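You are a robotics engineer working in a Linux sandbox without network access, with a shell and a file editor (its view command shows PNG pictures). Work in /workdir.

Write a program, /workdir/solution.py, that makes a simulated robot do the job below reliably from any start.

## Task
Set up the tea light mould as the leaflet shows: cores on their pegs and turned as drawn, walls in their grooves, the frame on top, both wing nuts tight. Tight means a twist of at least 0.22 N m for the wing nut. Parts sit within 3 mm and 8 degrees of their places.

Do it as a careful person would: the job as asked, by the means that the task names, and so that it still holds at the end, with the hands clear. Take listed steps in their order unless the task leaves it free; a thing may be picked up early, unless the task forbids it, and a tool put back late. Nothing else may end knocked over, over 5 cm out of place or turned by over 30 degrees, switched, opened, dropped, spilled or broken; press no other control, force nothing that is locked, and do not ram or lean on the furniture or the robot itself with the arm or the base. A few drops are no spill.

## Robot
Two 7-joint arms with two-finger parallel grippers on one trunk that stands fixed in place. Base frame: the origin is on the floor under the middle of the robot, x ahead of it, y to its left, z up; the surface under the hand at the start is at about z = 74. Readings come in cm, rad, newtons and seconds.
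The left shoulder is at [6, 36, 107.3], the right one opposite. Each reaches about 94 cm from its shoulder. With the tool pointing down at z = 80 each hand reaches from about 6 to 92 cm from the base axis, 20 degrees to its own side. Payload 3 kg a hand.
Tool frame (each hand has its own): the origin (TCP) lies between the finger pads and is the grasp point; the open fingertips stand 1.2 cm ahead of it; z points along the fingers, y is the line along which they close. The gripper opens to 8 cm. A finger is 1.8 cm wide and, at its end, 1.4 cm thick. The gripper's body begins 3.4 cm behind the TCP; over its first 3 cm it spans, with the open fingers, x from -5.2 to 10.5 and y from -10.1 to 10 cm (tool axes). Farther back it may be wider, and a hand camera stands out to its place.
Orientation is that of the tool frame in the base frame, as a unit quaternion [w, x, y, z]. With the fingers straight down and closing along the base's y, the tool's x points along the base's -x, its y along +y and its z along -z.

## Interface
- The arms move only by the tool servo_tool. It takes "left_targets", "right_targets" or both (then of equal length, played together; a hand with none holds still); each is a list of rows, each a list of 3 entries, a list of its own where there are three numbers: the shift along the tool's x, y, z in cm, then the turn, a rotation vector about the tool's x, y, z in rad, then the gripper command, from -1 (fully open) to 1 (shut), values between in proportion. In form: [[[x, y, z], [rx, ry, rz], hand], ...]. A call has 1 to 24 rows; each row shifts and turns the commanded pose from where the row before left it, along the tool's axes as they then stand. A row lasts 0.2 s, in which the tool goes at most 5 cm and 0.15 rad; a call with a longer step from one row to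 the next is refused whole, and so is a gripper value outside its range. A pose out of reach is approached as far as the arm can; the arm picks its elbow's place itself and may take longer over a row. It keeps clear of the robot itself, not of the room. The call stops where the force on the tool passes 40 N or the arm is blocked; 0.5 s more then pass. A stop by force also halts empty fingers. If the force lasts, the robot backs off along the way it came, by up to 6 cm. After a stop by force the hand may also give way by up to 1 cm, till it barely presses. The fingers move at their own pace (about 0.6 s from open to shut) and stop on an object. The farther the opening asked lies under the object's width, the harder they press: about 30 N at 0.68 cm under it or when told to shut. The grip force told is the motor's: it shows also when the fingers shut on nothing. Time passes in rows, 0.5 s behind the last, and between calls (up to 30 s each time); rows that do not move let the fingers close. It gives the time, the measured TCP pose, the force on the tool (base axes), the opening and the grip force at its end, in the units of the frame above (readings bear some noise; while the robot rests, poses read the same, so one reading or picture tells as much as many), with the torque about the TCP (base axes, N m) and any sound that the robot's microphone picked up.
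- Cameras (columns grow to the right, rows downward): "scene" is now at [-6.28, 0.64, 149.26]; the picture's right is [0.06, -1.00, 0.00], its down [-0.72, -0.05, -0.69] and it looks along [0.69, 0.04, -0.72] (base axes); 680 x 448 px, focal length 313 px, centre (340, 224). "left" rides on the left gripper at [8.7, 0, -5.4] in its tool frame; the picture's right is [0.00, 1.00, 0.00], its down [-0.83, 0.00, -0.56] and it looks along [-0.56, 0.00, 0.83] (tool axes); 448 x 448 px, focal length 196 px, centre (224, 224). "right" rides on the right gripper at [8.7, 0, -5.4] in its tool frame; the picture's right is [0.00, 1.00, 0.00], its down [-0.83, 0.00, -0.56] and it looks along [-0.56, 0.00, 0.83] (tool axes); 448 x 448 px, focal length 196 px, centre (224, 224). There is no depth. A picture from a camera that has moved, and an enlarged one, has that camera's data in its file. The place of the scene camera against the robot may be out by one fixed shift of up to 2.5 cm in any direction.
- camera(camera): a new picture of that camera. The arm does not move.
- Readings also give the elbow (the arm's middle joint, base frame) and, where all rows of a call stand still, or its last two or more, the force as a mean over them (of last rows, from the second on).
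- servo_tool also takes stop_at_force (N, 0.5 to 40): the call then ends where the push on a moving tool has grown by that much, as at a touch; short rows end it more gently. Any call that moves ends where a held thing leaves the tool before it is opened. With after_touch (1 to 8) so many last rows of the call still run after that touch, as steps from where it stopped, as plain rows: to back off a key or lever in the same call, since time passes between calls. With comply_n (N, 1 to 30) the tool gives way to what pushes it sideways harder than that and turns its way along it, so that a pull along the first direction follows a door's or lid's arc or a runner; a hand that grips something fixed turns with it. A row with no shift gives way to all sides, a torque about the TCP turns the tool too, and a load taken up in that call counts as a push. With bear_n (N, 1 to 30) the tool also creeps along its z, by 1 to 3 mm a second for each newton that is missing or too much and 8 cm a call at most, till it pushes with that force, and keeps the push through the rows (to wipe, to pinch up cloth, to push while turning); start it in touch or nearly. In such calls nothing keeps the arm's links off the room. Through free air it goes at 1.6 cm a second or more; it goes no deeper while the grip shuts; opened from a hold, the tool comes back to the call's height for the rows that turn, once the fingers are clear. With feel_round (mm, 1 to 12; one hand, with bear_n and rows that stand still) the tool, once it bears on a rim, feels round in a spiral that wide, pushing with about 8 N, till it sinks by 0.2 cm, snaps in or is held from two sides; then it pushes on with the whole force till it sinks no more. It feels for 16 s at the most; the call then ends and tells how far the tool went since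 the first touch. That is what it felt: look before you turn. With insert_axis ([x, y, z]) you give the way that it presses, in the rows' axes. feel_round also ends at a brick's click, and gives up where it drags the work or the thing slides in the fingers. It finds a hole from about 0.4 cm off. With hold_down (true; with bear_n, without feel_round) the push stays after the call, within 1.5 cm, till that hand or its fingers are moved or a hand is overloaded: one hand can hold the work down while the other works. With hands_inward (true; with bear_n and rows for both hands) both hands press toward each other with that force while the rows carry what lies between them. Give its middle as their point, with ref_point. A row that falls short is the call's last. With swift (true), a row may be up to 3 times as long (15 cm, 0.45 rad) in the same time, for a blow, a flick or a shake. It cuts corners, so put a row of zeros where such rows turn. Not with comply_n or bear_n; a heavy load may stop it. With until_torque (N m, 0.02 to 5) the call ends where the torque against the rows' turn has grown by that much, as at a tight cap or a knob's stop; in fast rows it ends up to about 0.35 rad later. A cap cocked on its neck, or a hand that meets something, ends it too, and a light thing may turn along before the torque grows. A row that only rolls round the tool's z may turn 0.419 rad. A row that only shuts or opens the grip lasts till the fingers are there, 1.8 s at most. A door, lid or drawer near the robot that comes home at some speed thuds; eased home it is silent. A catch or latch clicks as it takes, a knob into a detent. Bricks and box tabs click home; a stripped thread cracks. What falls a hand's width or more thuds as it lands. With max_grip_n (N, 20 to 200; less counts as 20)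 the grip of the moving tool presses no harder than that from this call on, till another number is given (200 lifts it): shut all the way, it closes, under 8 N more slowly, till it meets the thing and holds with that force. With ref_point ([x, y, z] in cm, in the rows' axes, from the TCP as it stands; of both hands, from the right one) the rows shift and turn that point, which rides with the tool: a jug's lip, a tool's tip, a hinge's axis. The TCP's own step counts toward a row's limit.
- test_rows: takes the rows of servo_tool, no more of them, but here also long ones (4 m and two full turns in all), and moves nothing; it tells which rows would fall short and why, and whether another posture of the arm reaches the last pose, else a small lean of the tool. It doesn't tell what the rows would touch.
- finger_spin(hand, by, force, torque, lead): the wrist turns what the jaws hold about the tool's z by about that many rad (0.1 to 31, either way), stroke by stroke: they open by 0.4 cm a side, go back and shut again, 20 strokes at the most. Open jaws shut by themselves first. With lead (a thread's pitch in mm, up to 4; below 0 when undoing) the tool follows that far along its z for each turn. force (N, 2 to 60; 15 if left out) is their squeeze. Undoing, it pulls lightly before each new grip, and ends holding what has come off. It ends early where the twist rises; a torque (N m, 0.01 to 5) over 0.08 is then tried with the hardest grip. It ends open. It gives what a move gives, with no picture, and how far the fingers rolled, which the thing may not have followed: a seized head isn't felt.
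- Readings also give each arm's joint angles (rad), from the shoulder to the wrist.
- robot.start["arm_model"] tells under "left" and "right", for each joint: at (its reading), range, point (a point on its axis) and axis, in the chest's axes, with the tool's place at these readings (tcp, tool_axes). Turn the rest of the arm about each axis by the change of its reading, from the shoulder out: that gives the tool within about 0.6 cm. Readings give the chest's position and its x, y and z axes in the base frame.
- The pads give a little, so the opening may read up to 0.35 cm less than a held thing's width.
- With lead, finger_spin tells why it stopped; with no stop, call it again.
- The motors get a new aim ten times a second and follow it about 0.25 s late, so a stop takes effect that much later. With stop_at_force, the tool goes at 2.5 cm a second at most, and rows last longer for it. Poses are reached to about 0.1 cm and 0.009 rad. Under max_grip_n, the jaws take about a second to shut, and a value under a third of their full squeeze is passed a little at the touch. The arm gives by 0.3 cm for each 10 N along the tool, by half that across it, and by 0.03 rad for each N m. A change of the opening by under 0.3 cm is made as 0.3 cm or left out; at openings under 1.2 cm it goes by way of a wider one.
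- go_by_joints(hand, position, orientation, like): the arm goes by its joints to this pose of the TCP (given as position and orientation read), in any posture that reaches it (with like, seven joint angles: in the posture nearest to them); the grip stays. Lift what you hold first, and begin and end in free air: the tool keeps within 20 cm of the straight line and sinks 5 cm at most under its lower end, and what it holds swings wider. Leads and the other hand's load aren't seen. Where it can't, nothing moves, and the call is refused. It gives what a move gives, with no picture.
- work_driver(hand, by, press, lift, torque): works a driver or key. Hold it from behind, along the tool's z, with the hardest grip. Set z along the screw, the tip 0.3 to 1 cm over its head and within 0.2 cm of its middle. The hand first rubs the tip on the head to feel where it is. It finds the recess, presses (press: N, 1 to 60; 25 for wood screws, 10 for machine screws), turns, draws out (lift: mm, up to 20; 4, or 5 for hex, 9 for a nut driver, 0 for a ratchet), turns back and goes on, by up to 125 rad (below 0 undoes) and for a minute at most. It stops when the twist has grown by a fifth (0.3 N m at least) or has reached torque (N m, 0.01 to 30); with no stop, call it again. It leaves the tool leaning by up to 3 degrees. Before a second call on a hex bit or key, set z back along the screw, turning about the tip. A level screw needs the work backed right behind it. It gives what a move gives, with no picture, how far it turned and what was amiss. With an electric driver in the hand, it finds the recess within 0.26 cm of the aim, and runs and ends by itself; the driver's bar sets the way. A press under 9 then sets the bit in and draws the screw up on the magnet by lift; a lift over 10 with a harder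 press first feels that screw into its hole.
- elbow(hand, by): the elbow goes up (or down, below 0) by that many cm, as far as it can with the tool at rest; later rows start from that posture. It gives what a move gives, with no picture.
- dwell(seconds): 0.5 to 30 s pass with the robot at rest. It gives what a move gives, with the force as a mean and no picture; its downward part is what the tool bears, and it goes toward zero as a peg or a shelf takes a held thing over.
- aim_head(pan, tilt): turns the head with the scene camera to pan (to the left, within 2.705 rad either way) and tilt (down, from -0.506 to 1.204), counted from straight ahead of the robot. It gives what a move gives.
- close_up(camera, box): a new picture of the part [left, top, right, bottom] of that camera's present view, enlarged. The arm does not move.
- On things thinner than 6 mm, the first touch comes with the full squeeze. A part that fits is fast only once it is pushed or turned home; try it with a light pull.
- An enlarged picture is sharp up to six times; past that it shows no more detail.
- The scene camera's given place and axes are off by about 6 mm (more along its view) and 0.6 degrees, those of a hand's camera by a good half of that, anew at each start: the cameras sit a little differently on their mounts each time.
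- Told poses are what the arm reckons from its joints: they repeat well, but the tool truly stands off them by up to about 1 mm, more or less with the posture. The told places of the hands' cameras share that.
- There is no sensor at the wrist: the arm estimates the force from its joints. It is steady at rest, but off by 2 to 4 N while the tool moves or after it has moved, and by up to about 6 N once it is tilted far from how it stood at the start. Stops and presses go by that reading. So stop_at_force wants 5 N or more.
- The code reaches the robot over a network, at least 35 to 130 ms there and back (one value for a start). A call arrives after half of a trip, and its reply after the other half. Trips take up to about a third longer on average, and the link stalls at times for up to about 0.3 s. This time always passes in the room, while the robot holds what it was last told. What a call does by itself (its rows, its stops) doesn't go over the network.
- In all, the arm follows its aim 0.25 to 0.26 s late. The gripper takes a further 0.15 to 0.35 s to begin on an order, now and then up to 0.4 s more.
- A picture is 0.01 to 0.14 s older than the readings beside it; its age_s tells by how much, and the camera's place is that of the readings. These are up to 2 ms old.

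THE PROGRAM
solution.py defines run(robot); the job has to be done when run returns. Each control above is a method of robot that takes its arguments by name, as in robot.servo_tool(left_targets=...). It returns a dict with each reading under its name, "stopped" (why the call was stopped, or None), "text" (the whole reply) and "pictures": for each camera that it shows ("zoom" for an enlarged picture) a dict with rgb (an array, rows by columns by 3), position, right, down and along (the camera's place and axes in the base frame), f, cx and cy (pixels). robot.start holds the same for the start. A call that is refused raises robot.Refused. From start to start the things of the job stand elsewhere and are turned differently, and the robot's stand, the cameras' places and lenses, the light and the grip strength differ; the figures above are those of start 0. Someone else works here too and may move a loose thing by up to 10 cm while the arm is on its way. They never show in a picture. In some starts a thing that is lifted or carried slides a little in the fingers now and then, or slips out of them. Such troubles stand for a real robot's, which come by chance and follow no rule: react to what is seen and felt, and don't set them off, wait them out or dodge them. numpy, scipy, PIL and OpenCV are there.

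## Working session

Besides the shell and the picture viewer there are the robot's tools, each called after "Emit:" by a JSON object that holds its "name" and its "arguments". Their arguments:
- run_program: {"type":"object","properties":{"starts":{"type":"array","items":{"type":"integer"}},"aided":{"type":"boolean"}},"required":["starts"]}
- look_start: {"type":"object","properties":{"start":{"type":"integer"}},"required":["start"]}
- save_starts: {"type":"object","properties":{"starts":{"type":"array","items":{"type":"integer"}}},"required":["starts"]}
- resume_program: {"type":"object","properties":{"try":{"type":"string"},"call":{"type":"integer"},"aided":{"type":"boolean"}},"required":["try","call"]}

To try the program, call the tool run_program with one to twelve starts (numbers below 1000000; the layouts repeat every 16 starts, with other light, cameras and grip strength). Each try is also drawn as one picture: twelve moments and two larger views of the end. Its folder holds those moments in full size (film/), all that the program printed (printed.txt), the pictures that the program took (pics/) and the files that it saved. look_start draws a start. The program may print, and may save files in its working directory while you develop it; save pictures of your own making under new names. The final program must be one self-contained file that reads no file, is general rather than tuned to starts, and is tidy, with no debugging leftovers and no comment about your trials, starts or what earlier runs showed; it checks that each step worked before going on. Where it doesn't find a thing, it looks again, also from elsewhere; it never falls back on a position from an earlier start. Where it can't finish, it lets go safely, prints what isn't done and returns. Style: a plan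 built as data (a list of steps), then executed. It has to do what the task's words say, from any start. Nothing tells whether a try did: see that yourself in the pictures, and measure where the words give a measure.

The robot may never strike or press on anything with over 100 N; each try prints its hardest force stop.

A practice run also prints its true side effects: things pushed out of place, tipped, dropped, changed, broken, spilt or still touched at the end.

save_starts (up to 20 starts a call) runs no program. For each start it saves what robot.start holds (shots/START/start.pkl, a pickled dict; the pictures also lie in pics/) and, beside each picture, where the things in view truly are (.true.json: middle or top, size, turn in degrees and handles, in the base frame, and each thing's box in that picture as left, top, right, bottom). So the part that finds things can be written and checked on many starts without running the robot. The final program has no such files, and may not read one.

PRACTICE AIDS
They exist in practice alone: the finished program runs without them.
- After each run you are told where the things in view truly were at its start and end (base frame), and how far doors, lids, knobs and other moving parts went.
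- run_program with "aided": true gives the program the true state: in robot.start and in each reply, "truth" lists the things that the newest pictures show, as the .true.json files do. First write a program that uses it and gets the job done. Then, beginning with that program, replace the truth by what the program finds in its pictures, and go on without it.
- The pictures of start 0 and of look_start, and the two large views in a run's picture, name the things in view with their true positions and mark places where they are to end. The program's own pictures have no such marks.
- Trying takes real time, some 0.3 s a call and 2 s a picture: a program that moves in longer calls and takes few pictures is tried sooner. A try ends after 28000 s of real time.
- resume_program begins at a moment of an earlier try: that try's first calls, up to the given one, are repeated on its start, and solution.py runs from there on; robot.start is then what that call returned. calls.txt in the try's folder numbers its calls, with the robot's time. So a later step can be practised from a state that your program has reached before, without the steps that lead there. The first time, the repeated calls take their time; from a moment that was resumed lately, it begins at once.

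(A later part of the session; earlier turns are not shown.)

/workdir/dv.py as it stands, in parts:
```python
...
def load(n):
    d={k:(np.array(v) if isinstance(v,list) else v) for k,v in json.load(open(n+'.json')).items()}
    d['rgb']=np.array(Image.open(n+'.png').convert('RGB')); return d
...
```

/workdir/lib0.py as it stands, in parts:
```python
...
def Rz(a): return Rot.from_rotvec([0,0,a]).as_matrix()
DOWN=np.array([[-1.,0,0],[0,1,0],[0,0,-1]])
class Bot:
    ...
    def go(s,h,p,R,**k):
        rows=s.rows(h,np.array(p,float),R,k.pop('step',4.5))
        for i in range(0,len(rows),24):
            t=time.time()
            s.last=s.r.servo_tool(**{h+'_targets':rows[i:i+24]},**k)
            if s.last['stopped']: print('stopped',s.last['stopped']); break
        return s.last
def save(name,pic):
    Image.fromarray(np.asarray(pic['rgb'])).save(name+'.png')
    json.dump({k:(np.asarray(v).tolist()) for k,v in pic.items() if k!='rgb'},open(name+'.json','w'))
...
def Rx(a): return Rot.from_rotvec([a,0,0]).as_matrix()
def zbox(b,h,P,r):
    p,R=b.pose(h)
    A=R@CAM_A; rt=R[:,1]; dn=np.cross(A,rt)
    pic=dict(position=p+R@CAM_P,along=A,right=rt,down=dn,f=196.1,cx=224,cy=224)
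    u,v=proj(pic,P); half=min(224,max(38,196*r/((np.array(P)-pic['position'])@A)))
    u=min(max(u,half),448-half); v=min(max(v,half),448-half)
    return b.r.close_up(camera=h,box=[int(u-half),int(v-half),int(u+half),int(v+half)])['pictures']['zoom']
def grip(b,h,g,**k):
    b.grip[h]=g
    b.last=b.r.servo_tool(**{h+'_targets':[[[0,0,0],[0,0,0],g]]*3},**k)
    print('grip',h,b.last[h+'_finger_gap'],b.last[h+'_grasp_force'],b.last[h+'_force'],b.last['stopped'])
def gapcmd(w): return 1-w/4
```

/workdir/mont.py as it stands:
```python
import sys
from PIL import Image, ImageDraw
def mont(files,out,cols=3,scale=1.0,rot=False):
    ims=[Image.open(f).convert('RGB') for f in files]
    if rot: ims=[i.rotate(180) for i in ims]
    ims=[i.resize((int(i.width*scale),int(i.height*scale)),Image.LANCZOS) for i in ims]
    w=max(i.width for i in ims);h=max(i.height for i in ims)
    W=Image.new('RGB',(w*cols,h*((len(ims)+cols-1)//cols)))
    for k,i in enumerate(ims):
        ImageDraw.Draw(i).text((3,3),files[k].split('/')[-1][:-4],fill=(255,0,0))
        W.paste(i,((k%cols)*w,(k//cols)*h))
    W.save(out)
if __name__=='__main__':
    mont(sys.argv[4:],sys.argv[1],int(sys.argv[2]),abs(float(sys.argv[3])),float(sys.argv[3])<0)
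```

```bash
cd /workdir && cat dims.py dv.py d1.py d2.py tab.py && python3 tab.py | head -150
```

```text
import sys; sys.path.insert(0,'src')
from a_geometry import *
from dv import load,tile
from scipy.spatial import cKDTree
from scipy.ndimage import gaussian_filter1d
def cam(pic,corr): return pose(pic['position'],np.c_[pic['right'],pic['down'],pic['along']])@corr
def measure(pic,C,S,T,reach,occl=()):
    eye=apply(inverse(T),C[:3,3]); p,t,m,o=S.edges(eye)
    W=apply(T,p); Pc=apply(inverse(C),W); f=pic['f']; c=np.array([pic['cx'],pic['cy']])
    uv=c+f*Pc[:,:2]/Pc[:,2:]; tc=t@T[:3,:3].T@C[:3,:3]
    d=unit(tc[:,:2]-Pc[:,:2]*tc[:,2:]/Pc[:,2:]); n=np.c_[-d[:,1],d[:,0]]
    R=np.maximum(reach*f/Pc[:,2],2.0); H,Wd=pic['rgb'].shape[:2]
    ok=(Pc[:,2]>1)&(uv[:,0]>R)&(uv[:,1]>R)&(uv[:,0]<Wd-R)&(uv[:,1]<H-R)
    dirs=Pc[:,1]/Pc[:,2]; ok&=(dirs<0.29)|('held' in pic)
    if ok.sum()<5: return None
    p,t,W,Pc,uv,n,R,d=(v[ok] for v in (p,t,W,Pc,uv,n,R,d))
    k=np.linspace(-1.25,1.25,31); sp=np.median(R)/12
    img=cv2.GaussianBlur(pic['rgb'].astype(np.float32),(0,0),max(0.6,sp))
    prof=0
    for off in (-1.5,0,1.5):
        xy=(uv[:,None]+off*d[:,None]+n[:,None]*(R[:,None]*k)[...,None]-0.5).astype(np.float32)
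        prof=prof+cv2.remap(img,xy[...,0],xy[...,1],cv2.INTER_CUBIC,borderMode=cv2.BORDER_REPLICATE)/3
    g=np.linalg.norm(prof[:,2:]-prof[:,:-2],axis=2)/(2*R[:,None]/12); kk=k[1:-1]
    peak=(g[:,1:-1]>g[:,:-2])&(g[:,1:-1]>=g[:,2:]); sc=g[:,1:-1]*peak*np.exp(-kk[1:-1]**2*1.5)
    j=sc.argmax(1)+1; i=np.arange(len(j)); a,b,c_=g[i,j-1],g[i,j],g[i,j+1]
    off=(kk[j]+0.5*(a-c_)/np.minimum(a-2*b+c_,-1e-6)/12)*R
    good=sc.max(1)*max(1,sp)>5
    G=np.c_[n,-np.sum(n*Pc[:,:2],1)/Pc[:,2]]*(f/Pc[:,2:])
    s=Pc[:,2]/f
    return dict(p=p[good],t=t[good],W=W[good],Pc=Pc[good],G=(G*s[:,None])[good],r=(off*s)[good],uv=uv[good],s=s[good])
def fit(build,par,T,pics,corr,free,camfree,sched=(0.5,0.35,0.25,0.15,0.1,0.07,0.05,0.05),flat=True,slack=0.04):
    par=dict(par); sl={}
    key=lambda p:tuple(p['position'])
    st=sorted({key(p) for p in pics}); sl={k:np.eye(4) for k in st}; T0=T.copy()
    for reach in sched:
        S=build(**par); fr=free if reach<0.3 else []
        D=[]
        for k in fr:
            S2=build(**{**par,k:par[k]+0.004})
            tr=cKDTree(np.c_[S2.p,S2.n1+S2.n2]); _,ix=tr.query(np.c_[S.p,S.n1+S.n2]); dd=(S2.p[ix]-S.p); dd-=S.t*np.sum(dd*S.t,1,keepdims=True); dd/=0.004; dd[np.linalg.norm(dd,axis=1)>5]=0; D.append(dd)
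        tr=cKDTree(np.c_[S.p,np.abs(S.t)]); N=12+len(fr)+6*len(st); A=[];B=[];Wt=[]
        for pic in pics:
            C=cam(pic,corr@sl[key(pic)]); M=measure(pic,C,S,T,reach)
            if M is None: continue
            g=M['G']@C[:3,:3].T; J=np.zeros((len(g),N))
            J[:,:3]=g; J[:,3:6]=np.cross(M['W']-T[:3,3],g); J[:,6:9]=-M['G']; J[:,9:12]=-np.cross(M['Pc'],M['G'])
            _,ix=tr.query(np.c_[M['p'],np.abs(M['t'])])
            for q in range(len(fr)): J[:,12+q]=np.sum((D[q][ix]@T[:3,:3].T)*g,1)
            o=12+len(fr)+6*st.index(key(pic)); J[:,o:o+6]=J[:,6:12]
            A.append(J);B.append(M['r']);Wt.append(1/np.hypot(0.02,M['s']))
        A=np.vstack(A);B=np.concatenate(B);Wt=np.concatenate(Wt)
        sig=np.r_[1,1,0.05 if flat else 1,[0.001 if flat else 1]*2,1,[0.5 if camfree else 1e-5]*3,[0.01 if camfree else 1e-6]*3,[0.1]*len(fr),([slack]*3+[slack/60]*3)*len(st)]
        x0=np.zeros(N); x0[2:5]=difference(T,T0)[2:5]*flat
        for i,k in enumerate(st): x0[12+len(fr)+6*i:18+len(fr)+6*i]=difference(sl[k],np.eye(4))
        x=np.zeros(N)
        for _ in range(6):
            w=0.3*Wt**2/(1+((B-A@x)/(reach*0.35))**2)**2 
            Hh=A.T@(A*w[:,None])+np.diag(1/sig**2); x=np.linalg.solve(Hh,A.T@(w*B)-x0/sig**2)
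        T=nudged(T,x[:6]); corr=corr@pose(x[6:9],turn(x[9:12]))
        for q,k in enumerate(fr): par[k]+=x[12+q]
        for i,k in enumerate(st): y=x[12+len(fr)+6*i:18+len(fr)+6*i]; sl[k]=sl[k]@pose(y[:3],turn(y[3:]))
    sd=np.sqrt(np.diag(np.linalg.inv(Hh)))
    print('n',len(B),'mad',np.median(np.abs(B)).round(4),'T',T[:3,3].round(3),np.degrees(turn_vector(T[:3,:3])).round(2),'corr',corr[:3,3].round(3),np.degrees(turn_vector(corr[:3,:3])).round(2))
    print({k:(round(float(par[k]),3),round(float(sd[12+q]),3)) for q,k in enumerate(fr)})
    print('slack',np.round([difference(sl[k],np.eye(4))[:3] for k in st],2).tolist())
    return par,T,corr,{k:corr@v for k,v in sl.items()}
def draw(pic,S,T,corr,scale=1):
    C=cam(pic,corr); p,t,m,o=S.edges(apply(inverse(T),C[:3,3])); Pc=apply(inverse(C)@T,p)
    uv=np.array([pic['cx'],pic['cy']])+pic['f']*Pc[:,:2]/Pc[:,2:]
    im=cv2.resize(pic['rgb'],None,fx=scale,fy=scale)
    for (u,v) in uv*scale-0.5: cv2.circle(im,(int(u*16),int(v*16)),14,(255,0,0),-1,cv2.LINE_AA,4)
    return im
import json,numpy as np,cv2
from PIL import Image
def load(n):
    d={k:(np.array(v) if isinstance(v,list) else v) for k,v in json.load(open(n+'.json')).items()}
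    d['rgb']=np.array(Image.open(n+'.png').convert('RGB')); return d
def proj(pic,P):
    d=np.asarray(P,float)-pic['position']
    z=d@pic['along']
    return np.stack([pic['cx']+pic['f']*(d@pic['right'])/z,pic['cy']+pic['f']*(d@pic['down'])/z],-1)
def back(pic,uv,z):
    uv=np.asarray(uv,float)
    d=pic['along']+((uv[...,:1]-pic['cx'])*pic['right']+(uv[...,1:]-pic['cy'])*pic['down'])/pic['f']
    return pic['position']+d*((z-pic['position'][2])/d[...,2:])
def tile(ims,cols,out):
    h=max(i.shape[0] for i in ims);w=max(i.shape[1] for i in ims)
    W=np.zeros((h*((len(ims)+cols-1)//cols),w*cols,3),np.uint8)
    for k,i in enumerate(ims):
        if i.ndim==2: i=np.dstack([i]*3)
        W[(k//cols)*h:(k//cols)*h+i.shape[0],(k%cols)*w:(k%cols)*w+i.shape[1]]=i
    Image.fromarray(W).save(out)
from scipy.ndimage import map_coordinates, gaussian_filter1d
def scan(pic,A,B,thr=6,step=0.005):
    A=np.array(A,float);B=np.array(B,float);L=np.linalg.norm(B-A);t=np.arange(0,L,step)
    uv=proj(pic,A+np.outer(t/L,B-A))-0.5
    v=np.stack([map_coordinates(pic['rgb'][...,c].astype(float),[uv[:,1],uv[:,0]],order=1,mode='nearest') for c in range(3)],1)
    px=np.linalg.norm(uv[-1]-uv[0])/len(t)
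    g=np.linalg.norm(gaussian_filter1d(v,0.9/px,axis=0,order=1),axis=1)/px
    k=[i for i in range(1,len(g)-1) if g[i]>g[i-1] and g[i]>=g[i+1] and g[i]>thr]
    return [(round(float(t[i]-L/2),3),int(g[i])) for i in k]
from dims import *
import pickle
P='runs/008_start3/'
def base(L,W,T,g0,g1,gl,gd,px,pw,pt,ph,sx,sr,sh,y0,y1,sl,r):
    pcs=[prism(rounded(-L,L,-W,W,r),0,T-gd),box(-L+1,L-1,-g0,g0,T-gd-.1,T)]
    pcs+=mirrored([box(-L+1,L-1,g1,W,0.1,T)],Y)
    pcs+=mirrored([prism([q for q in rounded(-L,L,-W,W,r) if q[0]>0]+[(gl,W),(gl,-W)],0.1,T)],X)
    for x in (-px,0,px): pcs.append(np.vstack([box(x-pw,x+pw,-pw,pw,T-.1,T+ph-.2),box(x-pt,x+pt,-pt,pt,T,T+ph)]))
    for x in (-sx,sx): pcs.append(np.vstack([prism(circle(sr,16,x),T-.1,sh-.18),prism(circle(sr*.7,16,x),sh)]))
    return Solid(pcs,[(prism([(-sl,-y0),(sl,-y0),(sl,-y1),(-sl,-y1)],T),Z)],0.05)
par=dict(L=13.5,W=5.4,T=1.5,g0=2.43,g1=3.79,gl=10.6,gd=.5,px=5.95,pw=.35,pt=.27,ph=.8,sx=12,sr=.3,sh=8,y0=4.3,y1=5.1,sl=4.6,r=.6)
pics=[load(P+f'base{i}{s}') for i in range(6) for s in ('','_0','_1','_2')]
T=pose([54.8,3.0,74.8],turn(-Z*np.pi/2))
free=[k for k in par if k not in('gd','r','L')]
par,T,corr,sl=fit(base,par,T,pics,np.eye(4),free,True,sched=(.8,.6,.5,.35,.29,.25,.2,.15,.1,.07,.05,.05))
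pickle.dump(corr,open('corr3.pkl','wb'))
S=base(**par); tile([draw(p,S,T,sl[tuple(p['position'])]) for p in (pics[1],pics[5],pics[6],pics[17])],4,'pics/a.png')
from dims import *
from dv import back
import pickle
P='runs/008_start3/'; corr=pickle.load(open('corr3.pkl','rb')); ims=[]
def go(build,par,T,names,fixed=(),show=(0,1),**k):
    pics=[load(P+n) for n in names]
    par,T,c,sl=fit(build,par,T,pics,corr,[k for k in par if k not in fixed],False,slack=0.02,**k)
    S=build(**par)
    for i in show: ims.append(draw(pics[i],S,T,sl[tuple(pics[i]['position'])]))
    return par,T
Rz=lambda d:turn(Z*np.radians(d))
def frame(L,W,bl,tw,wl,ww,hx,hr,H):
    pcs=mirrored([box(-bl+.5,bl-.5,ww,W,0,H)],Y)+mirrored([prism([q for q in rounded(0,bl,-W,W,.3) if q[0]>1]+[(wl,W),(wl,-W)],0,H),prism(rounded(wl+.2,L,-tw,tw,.3),0,H)],X)
    return Solid(pcs,[(prism(circle(hr,12,x),H),Z) for x in(-hx,hx)],0.05)
go(frame,dict(L=13.2,W=3.7,bl=10.5,tw=1.7,wl=8.55,ww=2.53,hx=11.9,hr=.4,H=1.0),pose([43,2.9,74.82],Rz(-90)),['frame0','frame0_0','frame0_1','base1','base0','base2'],fixed=('H',),show=(1,))
def wall(L,t,H,gd,gw,g1,g2,gz):
    e=[-L,-g2-gw,-g2+gw,-g1-gw,-g1+gw,g1-gw,g1+gw,g2-gw,g2+gw,L]
    return Solid([box(-L,L,-t,t-gd,0,H),box(-L,L,-t,t,0,gz)]+[box(a,b,-t,t,0,H) for a,b in zip(e[::2],e[1::2])],bevel=0.04)
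go(wall,dict(L=10.5,t=.6,H=4.5,gd=.4,gw=.58,g1=3,g2=9,gz=.5),pose([49,41.9,74.82],Rz(144)),[f'wall{i}{s}' for i in range(3) for s in('','_0','_1','_2')],show=(1,5))
go(lambda L,t,H:Solid([box(-L,L,-t,t,0,H)],bevel=0.06,step=.15),dict(L=2.85,t=.5,H=4),pose([58.1,21.5,74.82],Rz(15)),['cross0','cross1','cross2'],show=(2,))
def star(R,r,w,H):
    k=prism([(w,R),(-w,R),(r*np.sin(np.pi/5),r*np.cos(np.pi/5)),(-r*np.sin(np.pi/5),r*np.cos(np.pi/5)),(0.3,-.3),(-.3,-.3)],0,H)
    return Solid([k@Rz(72*i).T for i in range(5)],bevel=0.06,step=.12)
go(star,dict(R=1.75,r=.95,w=.07,H=2.7),pose([65.2,-0.7,74.82],Rz(-21))@pose([0,-0.16,0]),['star1','star2'],show=(0,),flat=True)
def nut(R,H,t,a,b,c,d,e,f,g,h,i,j,k):
    w=[(.65,a),(b,c),(d,e),(f,g),(h,i),(j,k),(.65,H)]
    wing=np.array([(x,y,z) for x,z in w for y in(-t,t)])
    return Solid([prism(circle(R,24),0,H)]+mirrored([wing],X),[(prism(circle(.36,16),0),-Z),(prism(circle(.36,16),H),Z)],bevel=0.04,step=.1)
Tn=pose([65.0,29.6,75.57],Rz(1)@np.c_[Y,Z,X])
par,T=go(nut,dict(R=.74,H=1.03,t=.2,a=.25,b=1.2,c=.45,d=1.9,e=1.35,f=1.87,g=1.95,h=1.45,i=2.1,j=.98,k=1.85),Tn,['nut0','nut1','nut2'],show=(0,1,2),flat=False)
tile(ims,4,'pics/a.png')
# heart outline
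pic=load(P+'heart0'); C=cam(pic,corr); q=dict(pic,position=C[:3,3],right=C[:3,0],down=C[:3,1],along=C[:3,2])
hsv=cv2.cvtColor(cv2.resize(pic['rgb'],None,fx=4,fy=4,interpolation=cv2.INTER_CUBIC),cv2.COLOR_RGB2HSV).astype(int)
m=((hsv[...,0]>155)&(hsv[...,1]>70)).astype(np.uint8); c=max(cv2.findContours(m,0,1)[0],key=len)[:,0]
W=back(q,(c+.5)/4,74.82+2.64)[:,:2]; W=(W-[66.1,20.1])@Rz(-89.3)[:2,:2]
print(W.min(0),W.max(0)); W-= (W.min(0)+W.max(0))/2
print(cv2.approxPolyDP((W*1000).astype(np.int32),14,True)[:,0].tolist())
import json,glob,pickle
for s in range(16):
    th={}
    for c in ['scene','left','right']:
        for t in json.load(open(f'shots/{s}/pics/000_{c}.true.json'))['things']:
            th[(t['name'],tuple(t['centre']))]=t
    d=pickle.load(open(f'shots/{s}/start.pkl','rb'))
    print('--- start',s,d['left_position'],d['right_position'],d['head pan, tilt'],d['pictures']['scene']['f'],d['pictures']['left']['f'],d['pictures']['right']['f'], d['chest position'])
    for k in sorted(th):
        t=th[k]; print('  ',t['name'],t['centre'],t['size'],t['yaw'],t['tilt'],t['foot_top_z'],{a:b for a,b in t.items() if a not in('name','centre','size','yaw','tilt','foot_top_z','box')} or '')
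--- start 0 [56.32, 19.77, 99.03] [61.92, -28.26, 104.02] [0.063, 0.812] 313.0 196.1 196.1 [-0.0, 0.0, 107.29]
   clamp frame [55.7, 16.1, 75.3] [26.4, 7.4, 1.0] -5.0 0 [74.8, 75.8] 
   cross wall [51.0, 45.5, 76.8] [1.0, 5.7, 4.0] 55.0 0 [74.8, 78.8] 
   cross wall [51.8, 5.0, 76.8] [1.0, 5.7, 4.0] -179.0 0 [74.8, 78.8] 
   cross wall [68.8, -0.5, 76.8] [1.0, 5.7, 4.0] 19.0 0 [74.8, 78.8] 
   cross wall [71.7, -6.7, 76.8] [1.0, 5.7, 4.0] -91.0 0 [74.8, 78.8] 
   grooved wall [72.4, 41.7, 77.0] [21.0, 1.2, 4.5] 21.0 0 [74.8, 79.3] 
   grooved wall [72.8, -30.7, 77.0] [21.0, 1.2, 4.5] -60.0 0 [74.8, 79.3] 
   heart core [65.1, 6.3, 76.1] [3.3, 3.2, 2.7] 27.0 0 [74.8, 77.5] 
   hexagon core [47.6, -16.1, 76.1] [3.3, 2.9, 2.7] -161.0 0 [74.8, 77.5] 
   mould base [76.6, 14.8, 78.8] [27.0, 10.8, 8.0] -89.0 0 [74.8, 82.8] 
   star core [56.2, -14.4, 76.1] [3.3, 3.2, 2.7] -103.0 0 [74.8, 77.5] 
   wing nut [45.7, 35.7, 75.5] [3.8, 1.5, 2.1] -167.0 90 [74.8, 76.3] 
   wing nut [60.6, -20.1, 75.5] [3.8, 1.5, 2.1] 19.0 90 [74.8, 76.3] 
   work board [63.4, 9.9, 74.4] [82.0, 34.0, 0.8] -89.0 0 [74.0, 74.8] 
--- start 1 [46.37, 22.9, 102.3] [65.4, -22.58, 102.71] [0.175, 0.944] 337.4 196.1 196.1 [0.0, 0.01, 107.29]
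   clamp frame [39.4, 9.8, 75.3] [26.4, 7.4, 1.0] -90.0 0 [74.8, 75.8] 
   cross wall [33.1, 31.4, 76.6] [1.0, 5.7, 4.0] -69.0 14 [74.0, 79.2] 
   cross wall [43.8, -11.6, 76.8] [1.0, 5.7, 4.0] -162.0 0 [74.8, 78.8] 
   cross wall [56.0, -12.8, 76.8] [1.0, 5.7, 4.0] -36.0 0 [74.8, 78.8] 
   cross wall [59.3, 27.3, 76.8] [1.0, 5.7, 4.0] 150.0 0 [74.8, 78.8] 
   grooved wall [38.7, 44.6, 77.0] [21.0, 1.2, 4.5] -53.0 0 [74.8, 79.3] 
   grooved wall [39.9, -24.5, 77.0] [21.0, 1.2, 4.5] 149.0 0 [74.8, 79.3] 
   heart core [53.3, 38.5, 76.1] [3.3, 3.2, 2.7] 87.0 0 [74.8, 77.5] 
   hexagon core [54.2, -33.3, 75.3] [3.3, 2.9, 2.7] -141.0 0 [74.0, 76.7] 
   mould base [51.2, 9.9, 78.8] [27.0, 10.8, 8.0] -90.0 0 [74.8, 82.8] 
   mould leaflet [84.7, 6.1, 87.3] [42.0, 19.3, 26.5] -96.0 0 [74.0, 100.5] 
   star core [60.6, 5.6, 76.1] [3.3, 3.2, 2.7] -142.0 0 [74.8, 77.5] 
   wing nut [49.1, 50.0, 75.5] [3.8, 1.5, 2.1] -30.0 90 [74.8, 76.3] 
   wing nut [67.4, 1.8, 75.5] [3.8, 1.5, 2.1] 110.0 90 [74.8, 76.3] 
   work board [51.2, 9.9, 74.4] [82.0, 34.0, 0.8] -90.0 0 [74.0, 74.8] 
--- start 2 [57.91, 14.5, 99.6] [50.64, -29.58, 106.84] [-0.093, 0.949] 280.8 196.1 196.1 [0.0, 0.01, 107.29]
   clamp frame [39.8, 0.6, 75.3] [26.4, 7.4, 1.0] -89.0 0 [74.8, 75.8] 
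   cross wall [30.8, 20.8, 74.5] [1.0, 5.7, 4.0] -157.0 90 [74.0, 75.0] 
   cross wall [61.6, 35.6, 76.8] [1.0, 5.7, 4.0] -150.0 0 [74.8, 78.8] 
   cross wall [61.8, -20.5, 76.8] [1.0, 5.7, 4.0] 144.0 0 [74.8, 78.8] 
   cross wall [66.5, -10.6, 76.8] [1.0, 5.7, 4.0] 144.0 0 [74.8, 78.8] 
   grooved wall [59.0, -40.1, 77.0] [21.0, 1.2, 4.5] 105.0 0 [74.8, 79.3] 
   grooved wall [64.5, 15.3, 77.0] [21.0, 1.2, 4.5] -55.0 0 [74.8, 79.3] 
   heart core [56.4, 40.6, 76.1] [3.3, 3.2, 2.7] 89.0 0 [74.8, 77.5] 
   hexagon core [45.3, -36.9, 76.1] [3.3, 2.9, 2.7] 8.0 0 [74.8, 77.5] 
   mould base [51.6, 0.8, 78.8] [27.0, 10.8, 8.0] -89.0 0 [74.8, 82.8] 
   mould leaflet [84.5, -10.5, 87.3] [42.0, 19.3, 26.5] -85.0 0 [74.0, 100.5] 
   star core [38.9, -34.3, 76.1] [3.3, 3.2, 2.7] 137.0 0 [74.8, 77.5] 
   wing nut [44.5, 25.0, 75.5] [3.8, 1.5, 2.1] -64.0 90 [74.3, 76.8] 
   wing nut [50.1, -41.8, 74.6] [3.8, 1.5, 2.1] -44.0 117 [73.5, 75.8] 
   work board [51.6, 0.8, 74.4] [82.0, 34.0, 0.8] -89.0 0 [74.0, 74.8] 
--- start 3 [62.65, 27.66, 100.53] [47.8, -25.34, 100.24] [0.019, 0.86] 267.1 196.1 196.1 [-0.0, 0.0, 107.29]
   clamp frame [43.0, 2.9, 75.3] [26.4, 7.4, 1.0] -90.0 0 [74.8, 75.8] 
   cross wall [49.6, -15.2, 76.8] [1.0, 5.7, 4.0] -35.0 0 [74.8, 78.8] 
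   cross wall [58.1, 21.5, 76.8] [1.0, 5.7, 4.0] 105.0 0 [74.8, 78.8] 
   cross wall [61.0, 37.6, 76.8] [1.0, 5.7, 4.0] -149.0 0 [74.8, 78.8] 
   cross wall [70.0, -6.1, 76.8] [1.0, 5.7, 4.0] -88.0 0 [74.8, 78.8] 
   grooved wall [49.0, 41.9, 77.0] [21.0, 1.2, 4.5] 144.0 0 [74.8, 79.3] 
   grooved wall [56.5, -37.1, 77.0] [21.0, 1.2, 4.5] 19.0 0 [74.8, 79.3] 
   heart core [66.1, 20.1, 76.1] [3.3, 3.2, 2.7] -89.0 0 [74.8, 77.5] 
   hexagon core [42.6, -21.6, 76.1] [3.3, 2.9, 2.7] 159.0 0 [74.8, 77.5] 
   mould base [54.8, 3.0, 78.8] [27.0, 10.8, 8.0] -90.0 0 [74.8, 82.8] 
   mould leaflet [91.9, 9.4, 87.3] [42.0, 19.3, 26.5] -100.0 0 [74.0, 100.5] 
   star core [65.2, -0.7, 76.1] [3.3, 3.2, 2.7] -21.0 0 [74.8, 77.5] 
   wing nut [57.9, -17.5, 75.5] [3.8, 1.5, 2.1] -121.0 90 [74.8, 76.3] 
   wing nut [66.0, 29.6, 75.5] [3.8, 1.5, 2.1] 1.0 90 [74.8, 76.3] 
   work board [54.8, 3.0, 74.4] [82.0, 34.0, 0.8] -90.0 0 [74.0, 74.8] 
--- start 4 [45.94, 25.96, 102.66] [48.95, -20.57, 99.81] [0.002, 0.859] 291.4 196.1 196.1 [-0.0, 0.01, 107.3]
   clamp frame [48.5, 8.2, 75.3] [26.4, 7.4, 1.0] -88.0 0 [74.8, 75.8] 
   cross wall [55.2, 34.0, 76.8] [1.0, 5.7, 4.0] -16.0 0 [74.8, 78.8] 
   cross wall [58.9, -17.2, 76.8] [1.0, 5.7, 4.0] -170.0 0 [74.8, 78.8] 
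   cross wall [68.7, 18.5, 76.8] [1.0, 5.7, 4.0] -143.0 0 [74.8, 78.8] 
   cross wall [80.0, -15.0, 76.5] [1.0, 5.7, 4.0] -114.0 11 [74.0, 78.9] 
   grooved wall [47.0, -27.5, 77.0] [21.0, 1.2, 4.5] -92.0 0 [74.8, 79.3] 
   grooved wall [67.3, 27.5, 77.0] [21.0, 1.2, 4.5] 173.0 0 [74.8, 79.3] 
   heart core [76.4, 16.1, 76.1] [3.3, 3.2, 2.7] -68.0 0 [74.8, 77.5] 
   hexagon core [41.5, -7.2, 75.3] [3.3, 2.9, 2.7] 91.0 0 [74.0, 76.7] 
   mould base [60.3, 8.6, 78.8] [27.0, 10.8, 8.0] -88.0 0 [74.8, 82.8] 
   star core [69.1, -29.5, 76.1] [3.3, 3.2, 2.7] 158.0 0 [74.8, 77.5] 
   wing nut [63.3, -14.5, 75.5] [3.8, 1.5, 2.1] 4.0 90 [74.8, 76.3] 
   wing nut [68.3, 9.7, 75.5] [3.8, 1.5, 2.1] 58.0 90 [74.8, 76.3] 
   work board [60.3, 8.6, 74.4] [82.0, 34.0, 0.8] -88.0 0 [74.0, 74.8] 
--- start 5 [66.38, 12.81, 109.19] [50.87, -30.69, 103.92] [0.033, 0.82] 275.2 196.1 196.1 [-0.0, 0.01, 107.3]
   clamp frame [53.8, 0.0, 75.3] [26.4, 7.4, 1.0] -90.0 0 [74.8, 75.8] 
   cross wall [56.1, 21.0, 76.8] [1.0, 5.7, 4.0] 119.0 0 [74.8, 78.8] 
   cross wall [64.3, -27.7, 76.8] [1.0, 5.7, 4.0] 27.0 0 [74.8, 78.8] 
   cross wall [69.1, 21.9, 76.8] [1.0, 5.7, 4.0] -108.0 0 [74.8, 78.8] 
   cross wall [76.0, -19.9, 76.8] [1.0, 5.7, 4.0] -46.0 0 [74.8, 78.8] 
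   grooved wall [53.7, -31.9, 77.0] [21.0, 1.2, 4.5] 87.0 0 [74.8, 79.3] 
   grooved wall [66.0, 39.1, 77.0] [21.0, 1.2, 4.5] -32.0 0 [74.8, 79.3] 
   heart core [74.6, 8.0, 76.1] [3.3, 3.2, 2.7] 1.0 0 [74.8, 77.5] 
   hexagon core [69.0, -37.9, 76.1] [3.3, 2.9, 2.7] 145.0 0 [74.8, 77.5] 
   mould base [65.6, 0.0, 78.8] [27.0, 10.8, 8.0] -90.0 0 [74.8, 82.8] 
   star core [77.1, -7.8, 76.1] [3.3, 3.2, 2.7] -111.0 0 [74.8, 77.5] 
   wing nut [48.6, 22.0, 75.5] [3.8, 1.5, 2.1] -52.0 90 [74.8, 76.3] 
   wing nut [69.5, -28.3, 75.5] [3.8, 1.5, 2.1] -117.0 90 [74.8, 76.3] 
   work board [65.6, 0.0, 74.4] [82.0, 34.0, 0.8] -90.0 0 [74.0, 74.8] 
--- start 6 [47.81, 23.39, 104.4] [65.5, -19.78, 104.36] [0.11, 0.96] 287.8 196.1 196.1 [0.0, 0.01, 107.3]
   clamp frame [36.5, 3.1, 75.3] [26.4, 7.4, 1.0] -89.0 0 [74.8, 75.8] 
   cross wall [28.8, -14.2, 74.5] [1.0, 5.7, 4.0] 6.0 90 [74.0, 75.0] 
   cross wall [34.7, 38.1, 76.8] [1.0, 5.7, 4.0] -48.0 0 [74.8, 78.8] 
   cross wall [38.4, -31.2, 76.8] [1.0, 5.7, 4.0] -69.0 0 [74.8, 78.8] 
   cross wall [46.4, 40.5, 76.8] [1.0, 5.7, 4.0] 109.0 0 [74.8, 78.8] 
   grooved wall [49.8, 34.9, 77.0] [21.0, 1.2, 4.5] 1.0 0 [74.8, 79.3] 
   grooved wall [55.9, -27.1, 77.0] [21.0, 1.2, 4.5] 172.0 0 [74.8, 79.3] 
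   heart core [57.8, 25.8, 76.1] [3.3, 3.2, 2.7] -61.0 0 [74.8, 77.5] 
   hexagon core [27.3, -6.9, 75.3] [3.3, 2.9, 2.7] 85.0 0 [74.0, 76.7] 
   mould base [48.3, 3.3, 78.8] [27.0, 10.8, 8.0] -89.0 0 [74.8, 82.8] 
   mould leaflet [78.9, 1.9, 87.3] [42.0, 19.3, 26.5] -90.0 0 [74.0, 100.5] 
   star core [63.9, 1.6, 76.1] [3.3, 3.2, 2.7] -6.0 0 [74.8, 77.5] 
   wing nut [59.8, 10.7, 75.5] [3.8, 1.5, 2.1] 125.0 90 [74.8, 76.3] 
   wing nut [61.1, 19.6, 75.5] [3.8, 1.5, 2.1] -102.0 90 [74.8, 76.3] 
   work board [48.3, 3.3, 74.4] [82.0, 34.0, 0.8] -89.0 0 [74.0, 74.8] 
--- start 7 [49.94, 20.76, 108.33] [50.14, -27.15, 106.1] [0.086, 0.862] 281.4 196.1 196.1 [0.01, 0.0, 107.31]
   clamp frame [44.4, 5.2, 75.3] [26.4, 7.4, 1.0] -92.0 0 [74.8, 75.8] 
   cross wall [64.5, 21.4, 76.8] [1.0, 5.7, 4.0] -6.0 0 [74.8, 78.8] 
   cross wall [72.1, -11.3, 76.8] [1.0, 5.7, 4.0] -64.0 0 [74.8, 78.8] 
   cross wall [72.1, 4.6, 76.8] [1.0, 5.7, 4.0] -120.0 0 [74.8, 78.8] 
   cross wall [75.0, -4.2, 74.9] [1.0, 5.7, 4.0] 179.0 100 [74.0, 75.9] 
   grooved wall [59.1, -25.0, 77.0] [21.0, 1.2, 4.5] 15.0 0 [74.8, 79.3] 
   grooved wall [64.3, 30.8, 77.0] [21.0, 1.2, 4.5] -162.0 0 [74.8, 79.3] 
   heart core [64.4, 44.1, 76.1] [3.3, 3.2, 2.7] 151.0 0 [74.8, 77.5] 
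   hexagon core [64.0, -14.0, 76.1] [3.3, 2.9, 2.7] 128.0 0 [74.8, 77.5] 
   mould base [56.2, 4.9, 78.8] [27.0, 10.8, 8.0] -92.0 0 [74.8, 82.8] 
   star core [38.9, -14.7, 76.1] [3.3, 3.2, 2.7] -155.0 0 [74.8, 77.5] 
   wing nut [42.6, -29.1, 75.5] [3.8, 1.5, 2.1] -85.0 90 [74.8, 76.3] 
   wing nut [72.9, 14.3, 75.5] [3.8, 1.5, 2.1] -99.0 90 [74.8, 76.3] 
   work board [56.2, 4.9, 74.4] [82.0, 34.0, 0.8] -92.0 0 [74.0, 74.8] 
--- start 8 [54.2, 15.33, 104.68] [45.41, -23.98, 108.89] [-0.033, 0.911] 323.3 196.1 196.1 [0.0, -0.0, 107.29]
   clamp frame [41.1, 5.0, 75.3] [26.4, 7.4, 1.0] -93.0 0 [74.8, 75.8] 
   cross wall [35.8, -21.6, 76.8] [1.0, 5.7, 4.0] 24.0 0 [74.8, 78.8] 
   cross wall [53.2, 41.9, 76.8] [1.0, 5.7, 4.0] -151.0 0 [74.8, 78.8] 
   cross wall [58.4, -16.7, 76.8] [1.0, 5.7, 4.0] -14.0 0 [74.8, 78.8] 
   cross wall [61.0, 31.1, 76.8] [1.0, 5.7, 4.0] 71.0 0 [74.8, 78.8] 
   grooved wall [48.0, -27.9, 77.0] [21.0, 1.2, 4.5] -79.0 0 [74.8, 79.3] 
   grooved wall [63.4, 17.8, 77.0] [21.0, 1.2, 4.5] -85.0 0 [74.8, 79.3] 
   heart core [51.8, 23.9, 76.1] [3.3, 3.2, 2.7] -133.0 0 [74.8, 77.5] 
   hexagon core [56.1, -33.5, 76.1] [3.3, 2.9, 2.7] -129.0 0 [74.8, 77.5] 
   mould base [52.9, 4.3, 78.8] [27.0, 10.8, 8.0] -93.0 0 [74.8, 82.8] 
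   star core [34.1, -11.8, 75.9] [3.3, 3.2, 2.7] 153.0 25 [73.8, 78.0] 
   wing nut [39.2, 38.4, 75.5] [3.8, 1.5, 2.1] -40.0 90 [74.8, 76.3] 
   wing nut [67.1, -1.5, 75.5] [3.8, 1.5, 2.1] -85.0 90 [74.8, 76.3] 
   work board [52.9, 4.3, 74.4] [82.0, 34.0, 0.8] -93.0 0 [74.0, 74.8] 
--- start 9 [58.26, 19.96, 106.75] [64.05, -18.92, 103.4] [0.124, 0.901] 307.3 196.1 196.1 [0.01, -0.0, 107.29]
   clamp frame [39.9, 7.4, 75.3] [26.4, 7.4, 1.0] -90.0 0 [74.8, 75.8] 
   cross wall [56.8, -31.0, 76.8] [1.0, 5.7, 4.0] 60.0 0 [74.8, 78.8] 
   cross wall [58.5, 34.1, 76.8] [1.0, 5.7, 4.0] -117.0 0 [74.8, 78.8] 
   cross wall [62.3, 40.9, 76.8] [1.0, 5.7, 4.0] 177.0 0 [74.8, 78.8] 
   cross wall [67.5, -8.5, 76.8] [1.0, 5.7, 4.0] -88.0 0 [74.8, 78.8] 
   grooved wall [43.3, 38.4, 77.0] [21.0, 1.2, 4.5] 1.0 0 [74.8, 79.3] 
   grooved wall [55.1, -21.5, 77.0] [21.0, 1.2, 4.5] -13.0 0 [74.8, 79.3] 
   heart core [37.6, 31.3, 76.1] [3.3, 3.2, 2.7] -77.0 0 [74.8, 77.5] 
   hexagon core [42.8, -30.0, 76.1] [3.3, 2.9, 2.7] -78.0 0 [74.8, 77.5] 
   mould base [60.4, 8.1, 78.8] [27.0, 10.8, 8.0] 63.0 0 [74.8, 82.8] Exception ignored on flushing sys.stdout:
BrokenPipeError: [Errno 32] Broken pipe
```

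```bash
cd /workdir && python3 mont.py pics/a.png 4 1 survey/0/left0.png survey/0/left1.png survey/0/right1.png survey/0/right0.png survey/7/left0.png survey/7/left1.png survey/7/right1.png survey/7/right0.png && python3 - <<'E'
import pickle
d=pickle.load(open('shots/0/start.pkl','rb'))
print(d.keys())
print(d['arm_model'])
print({k:v for k,v in d['pictures']['left'].items() if k!='rgb'})
E
cat survey/0/truth.json | head -c 1500
```

```text
dict_keys(['stopped', 'text', 'time', 'left_position', 'left_orientation', 'left_force', 'left_ft_torque', 'left_finger_gap', 'left_grasp_force', 'left_joint angles', 'left_elbow', 'right_position', 'right_orientation', 'right_force', 'right_ft_torque', 'right_finger_gap', 'right_grasp_force', 'right_joint angles', 'right_elbow', 'chest position', 'chest axes', 'head pan, tilt', 'pictures', 'arm_model'])
{'left': {'at': [0.23021, 0.04311, 0.08203, 2.23769, -0.00419, 0.86237, 0.31503], 'range': [[-2.86234, 2.86234], [-1.72788, 1.72788], [-2.86234, 2.86234], [0.10472, 3.03687], [-2.86234, 2.86234], [-0.57596, 3.12414], [-3.64774, 2.07694]], 'point': [[6.0, 36.0, 0.0], [6.0, 36.0, 0.0], [7.33, 35.69, 31.57], [15.17, 33.16, 31.22], [47.98, 22.5, 12.45], [47.98, 22.5, 12.45], [56.34, 19.77, 1.73]], 'axis': [[0.0, 0.0, -1.0], [0.2282, 0.9736, 0.0], [-0.042, 0.0098, -0.9991], [0.3071, 0.9517, -0.0035], [-0.7211, 0.2351, 0.6517], [0.3097, 0.9508, -0.0004], [0.0014, 0.0, 1.0]], 'slides': [False, False, False, False, False, False, False], 'tcp': [56.32, 19.77, -8.27], 'tool_axes': [[-1.0, -0.0001, 0.0014], [-0.0001, 1.0, 0.0], [-0.0014, 0.0, -1.0]]}, 'right': {'at': [0.10071, 0.07924, 0.03822, 2.05198, -0.00454, 1.01002, 0.14032], 'range': [[-2.86234, 2.86234], [-1.72788, 1.72788], [-2.86234, 2.86234], [0.10472, 3.03687], [-2.86234, 2.86234],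 [-0.57596, 3.12414], [-3.64774, 2.07694]], 'point': [[6.0, -36.0, 0.0], [6.0, -36.0, 0.0], [8.49, -35.75, 31.5], [16.63, -34.61, 30.85], [53.19, -29.46, 17.43], [53.19, -29.46, 17.43], [61.9, -28.23, 6.73]], 'axis': [[0.0, 0.0, 1.0], [-0.1005, 0.9949, 0.0], [0.0788, 0.008, 0.9969], [-0.1384, 0.9904, 0.003], [0.8387, 0.1188, -0.5315], [-0.1407, 0.9901, -0.0008], [0.0005, -0.0007, -1.0]], 'slides': [False, False, False, False, False, False, False], 'tcp': [61.91, -28.24, -3.27], 'tool_axes': [[-1.0, -0.0009, -0.0005], [-0.0009, 1.0, -0.0007], [0.0005, -0.0007, -1.0]]}}
{'position': array([ 47.71,  19.78, 104.4 ]), 'right': array([7.0e-04, 1.0e+00, 1.1e-03]), 'down': array([ 0.8283, -0.0012,  0.5602]), 'along': array([ 5.602e-01,  5.000e-04, -8.283e-01]), 'f': 196.1, 'cx': 224.0, 'cy': 224.0, 'age_s': 0.034}
[{"name": "mould base", "centre": [76.6, 14.8, 78.8], "size": [27.0, 10.8, 8.0], "yaw": -89.0, "tilt": 0, "foot_top_z": [74.8, 82.8]}, {"name": "star core", "centre": [56.2, -14.4, 76.1], "size": [3.3, 3.2, 2.7], "yaw": -103.0, "tilt": 0, "foot_top_z": [74.8, 77.5]}, {"name": "heart core", "centre": [65.1, 6.3, 76.1], "size": [3.3, 3.2, 2.7], "yaw": 27.0, "tilt": 0, "foot_top_z": [74.8, 77.5]}, {"name": "hexagon core", "centre": [47.6, -16.1, 76.1], "size": [3.3, 2.9, 2.7], "yaw": -161.0, "tilt": 0, "foot_top_z": [74.8, 77.5]}, {"name": "grooved wall", "centre": [72.4, 41.7, 77.0], "size": [21.0, 1.2, 4.5], "yaw": 21.0, "tilt": 0, "foot_top_z": [74.8, 79.3]}, {"name": "grooved wall", "centre": [72.8, -30.7, 77.0], "size": [21.0, 1.2, 4.5], "yaw": -60.0, "tilt": 0, "foot_top_z": [74.8, 79.3]}, {"name": "cross wall", "centre": [51.8, 5.0, 76.8], "size": [1.0, 5.7, 4.0], "yaw": -179.0, "tilt": 0, "foot_top_z": [74.8, 78.8]}, {"name": "cross wall", "centre": [51.0, 45.5, 76.8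], "size": [1.0, 5.7, 4.0], "yaw": 55.0, "tilt": 0, "foot_top_z": [74.8, 78.8]}, {"name": "cross wall", "centre": [68.8, -0.5, 76.8], "size": [1.0, 5.7, 4.0], "yaw": 19.0, "tilt": 0, "foot_top_z": [74.8, 78.8]}, {"name": "cross wall", "centre": [71.7, -6.7, 76.8], "size": [1.0, 5.7, 4.0], "yaw": -91.0, "tilt": 0, "foot_top_z": [74.8, 78.8]}, {"name": "clamp frame", "centre": [55.7, 16.1, 75.3], "size": [26.4, 7.4, 1.0], "yaw": -5.0, "tilt": 0, "foot_top_z": [74.8, 75.8]}, {"name": "wing nut", "centre": [45.7,
```

View /workdir/pics/a.png

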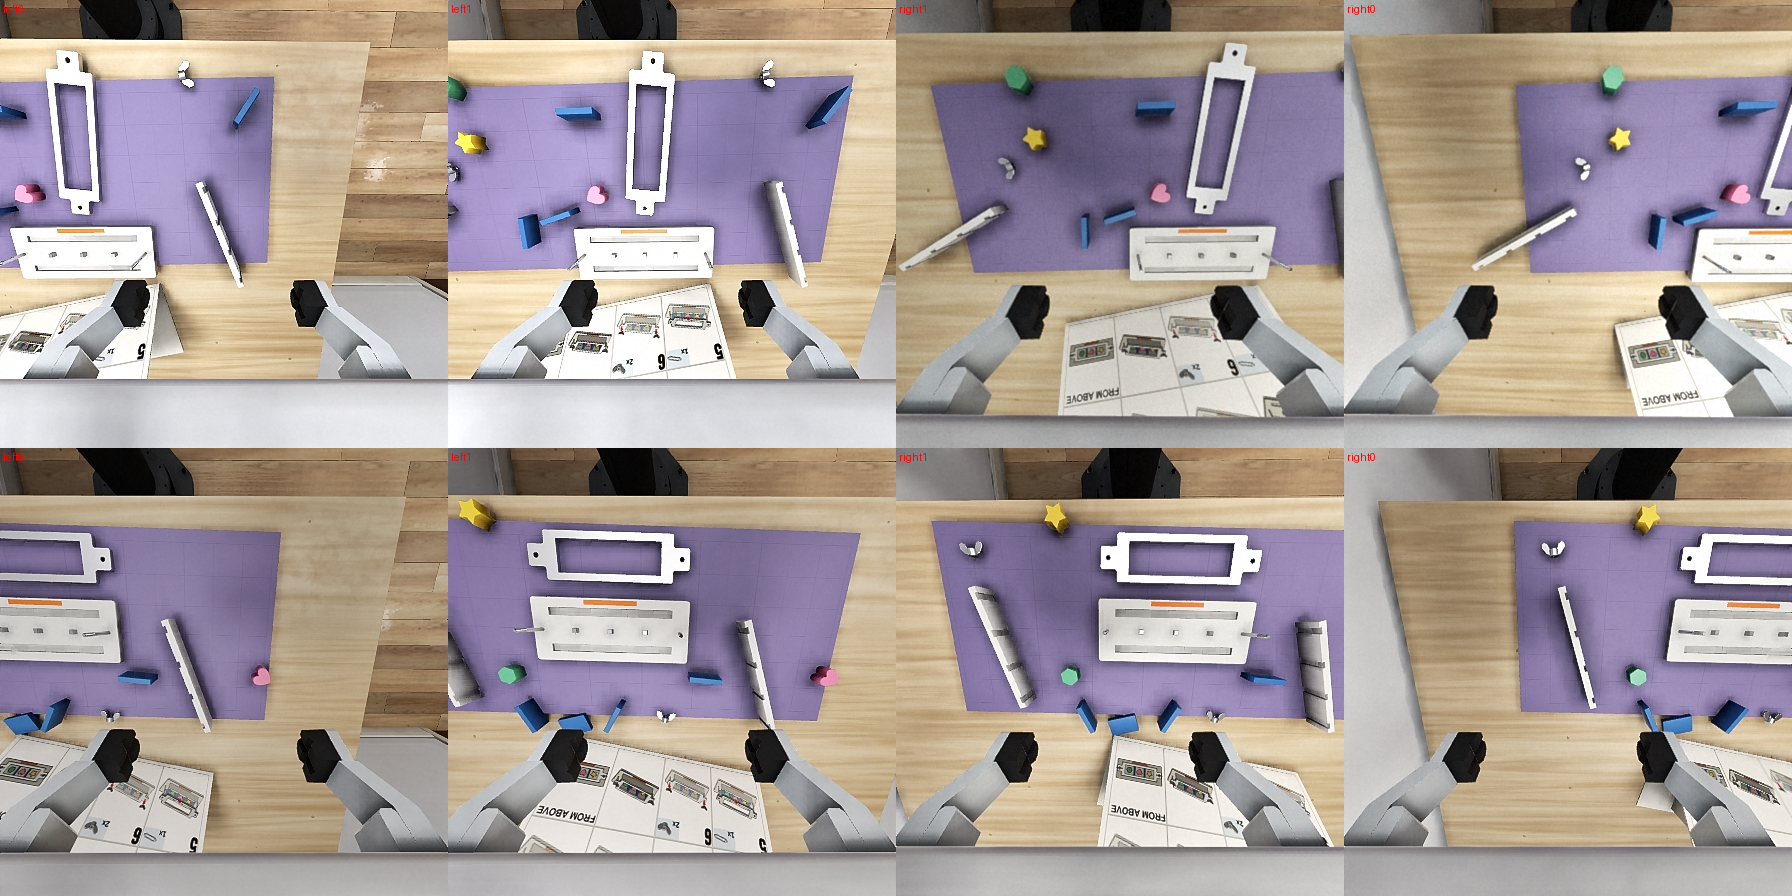

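View /workdir/start0/pics/000_scene.png

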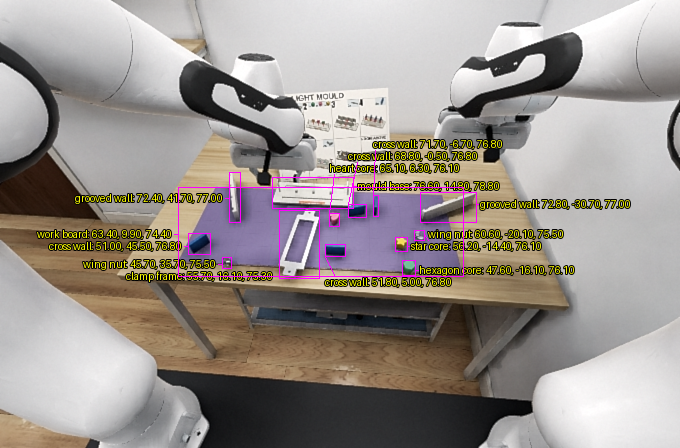

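```bash
cd /workdir && cat lib0.py > solution.py && cat >> solution.py <<'E'

def truth(rep,name):
    t=rep.get('truth')
    if isinstance(t,dict): t=t.get('things',t)
    return [x for x in t if x['name']==name]
def show(b,h,tag=''):
    l=b.last; print(tag,l[h+'_position'],'F',l[h+'_force'],'T',l[h+'_ft_torque'],'gap',l[h+'_finger_gap'],l[h+'_grasp_force'],'j7',l[h+'_joint angles'][6],l['stopped'])
def run(robot):
    b=Bot(robot); h='left'
    b.go('right',[45,-30,110],DOWN)
    yaw=np.radians(1); Rn=Rz(yaw)@Rx(np.pi/2); c=np.array([66.0,29.6,75.55]); o=c-Rn@[0,0,1.03]
    a=Rn[:,2]; Zw=np.array([0,0,1.]); th=np.radians(46)
    tz=-(np.cos(th)*Zw+np.sin(th)*a); tx=np.sin(th)*Zw-np.cos(th)*a; R=np.c_[tx,np.cross(tz,tx),tz]
    p=o+Rn@[0,0,1.6]+0.85*Zw
    b.grip[h]=gapcmd(5.2)
    b.go(h,p-12*tz,R); save('pre',zbox(b,h,c,4)); b.go(h,p-2*tz,R); b.go(h,p,R,stop_at_force=6); show(b,h,'at nut')
    save('at',zbox(b,h,c,4))
    grip(b,h,1,max_grip_n=25); save('held',zbox(b,h,c,4))
    b.go(h,p+[0,0,8],R); show(b,h,'lift')
    w=np.cross(a,Zw); Q=Rot.from_rotvec(w*np.radians(80)).as_matrix()
    R2=Q@R; on=np.array([64,29.6,74.8+0.15]); p2=on+Q@(p-o)
    b.go(h,p2+[0,0,8],R2); save('turned',zbox(b,h,on+[0,0,9],4)); b.go(h,p2+[0,0,1],R2); b.go(h,p2,R2,stop_at_force=6); show(b,h,'down')
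    grip(b,h,gapcmd(5.5)); save('rel',zbox(b,h,on+[0,0,1],4))
    b.go(h,p2-5*R2[:,2],R2); b.go(h,[62,29,90],DOWN)
    r=robot.camera(camera=h); print(truth(r,'wing nut'))
    n=min(truth(r,'wing nut'),key=lambda t:np.linalg.norm(np.array(t['centre'])-on))
    c=np.array(n['centre']); save('up',zbox(b,h,c,4))
    R=Rz(np.radians(n['yaw']+90))@DOWN
    p=np.array([c[0],c[1],74.8+1.7])
    b.go(h,p+[0,0,6],R); b.go(h,p,R,stop_at_force=6); grip(b,h,1); save('held2',zbox(b,h,c,4))
    b.go(h,p+[0,0,12],R)
    s=np.array([54.8,14.9,82.8])
    b.go(h,s+[0,0,1.7+4],DOWN); b.go(h,s+[0,0,1.7+.5],DOWN); save('over',zbox(b,h,s,3)); show(b,h,'over')
    b.go(h,s+[0,0,1.7-1],DOWN,stop_at_force=5,step=0.1); show(b,h,'touch'); save('touch',zbox(b,h,s,3))
    print(b.last['text'])
    for i in range(3):
        b.last=robot.finger_spin(hand=h,by=6.28,lead=1.0,torque=0.3); show(b,h,'spin'); print(b.last['text'][:600]); save(f'spin{i}',zbox(b,h,s,3))
        print(truth(robot.camera(camera=h),'wing nut'))
E
```

```text
(no output)
```

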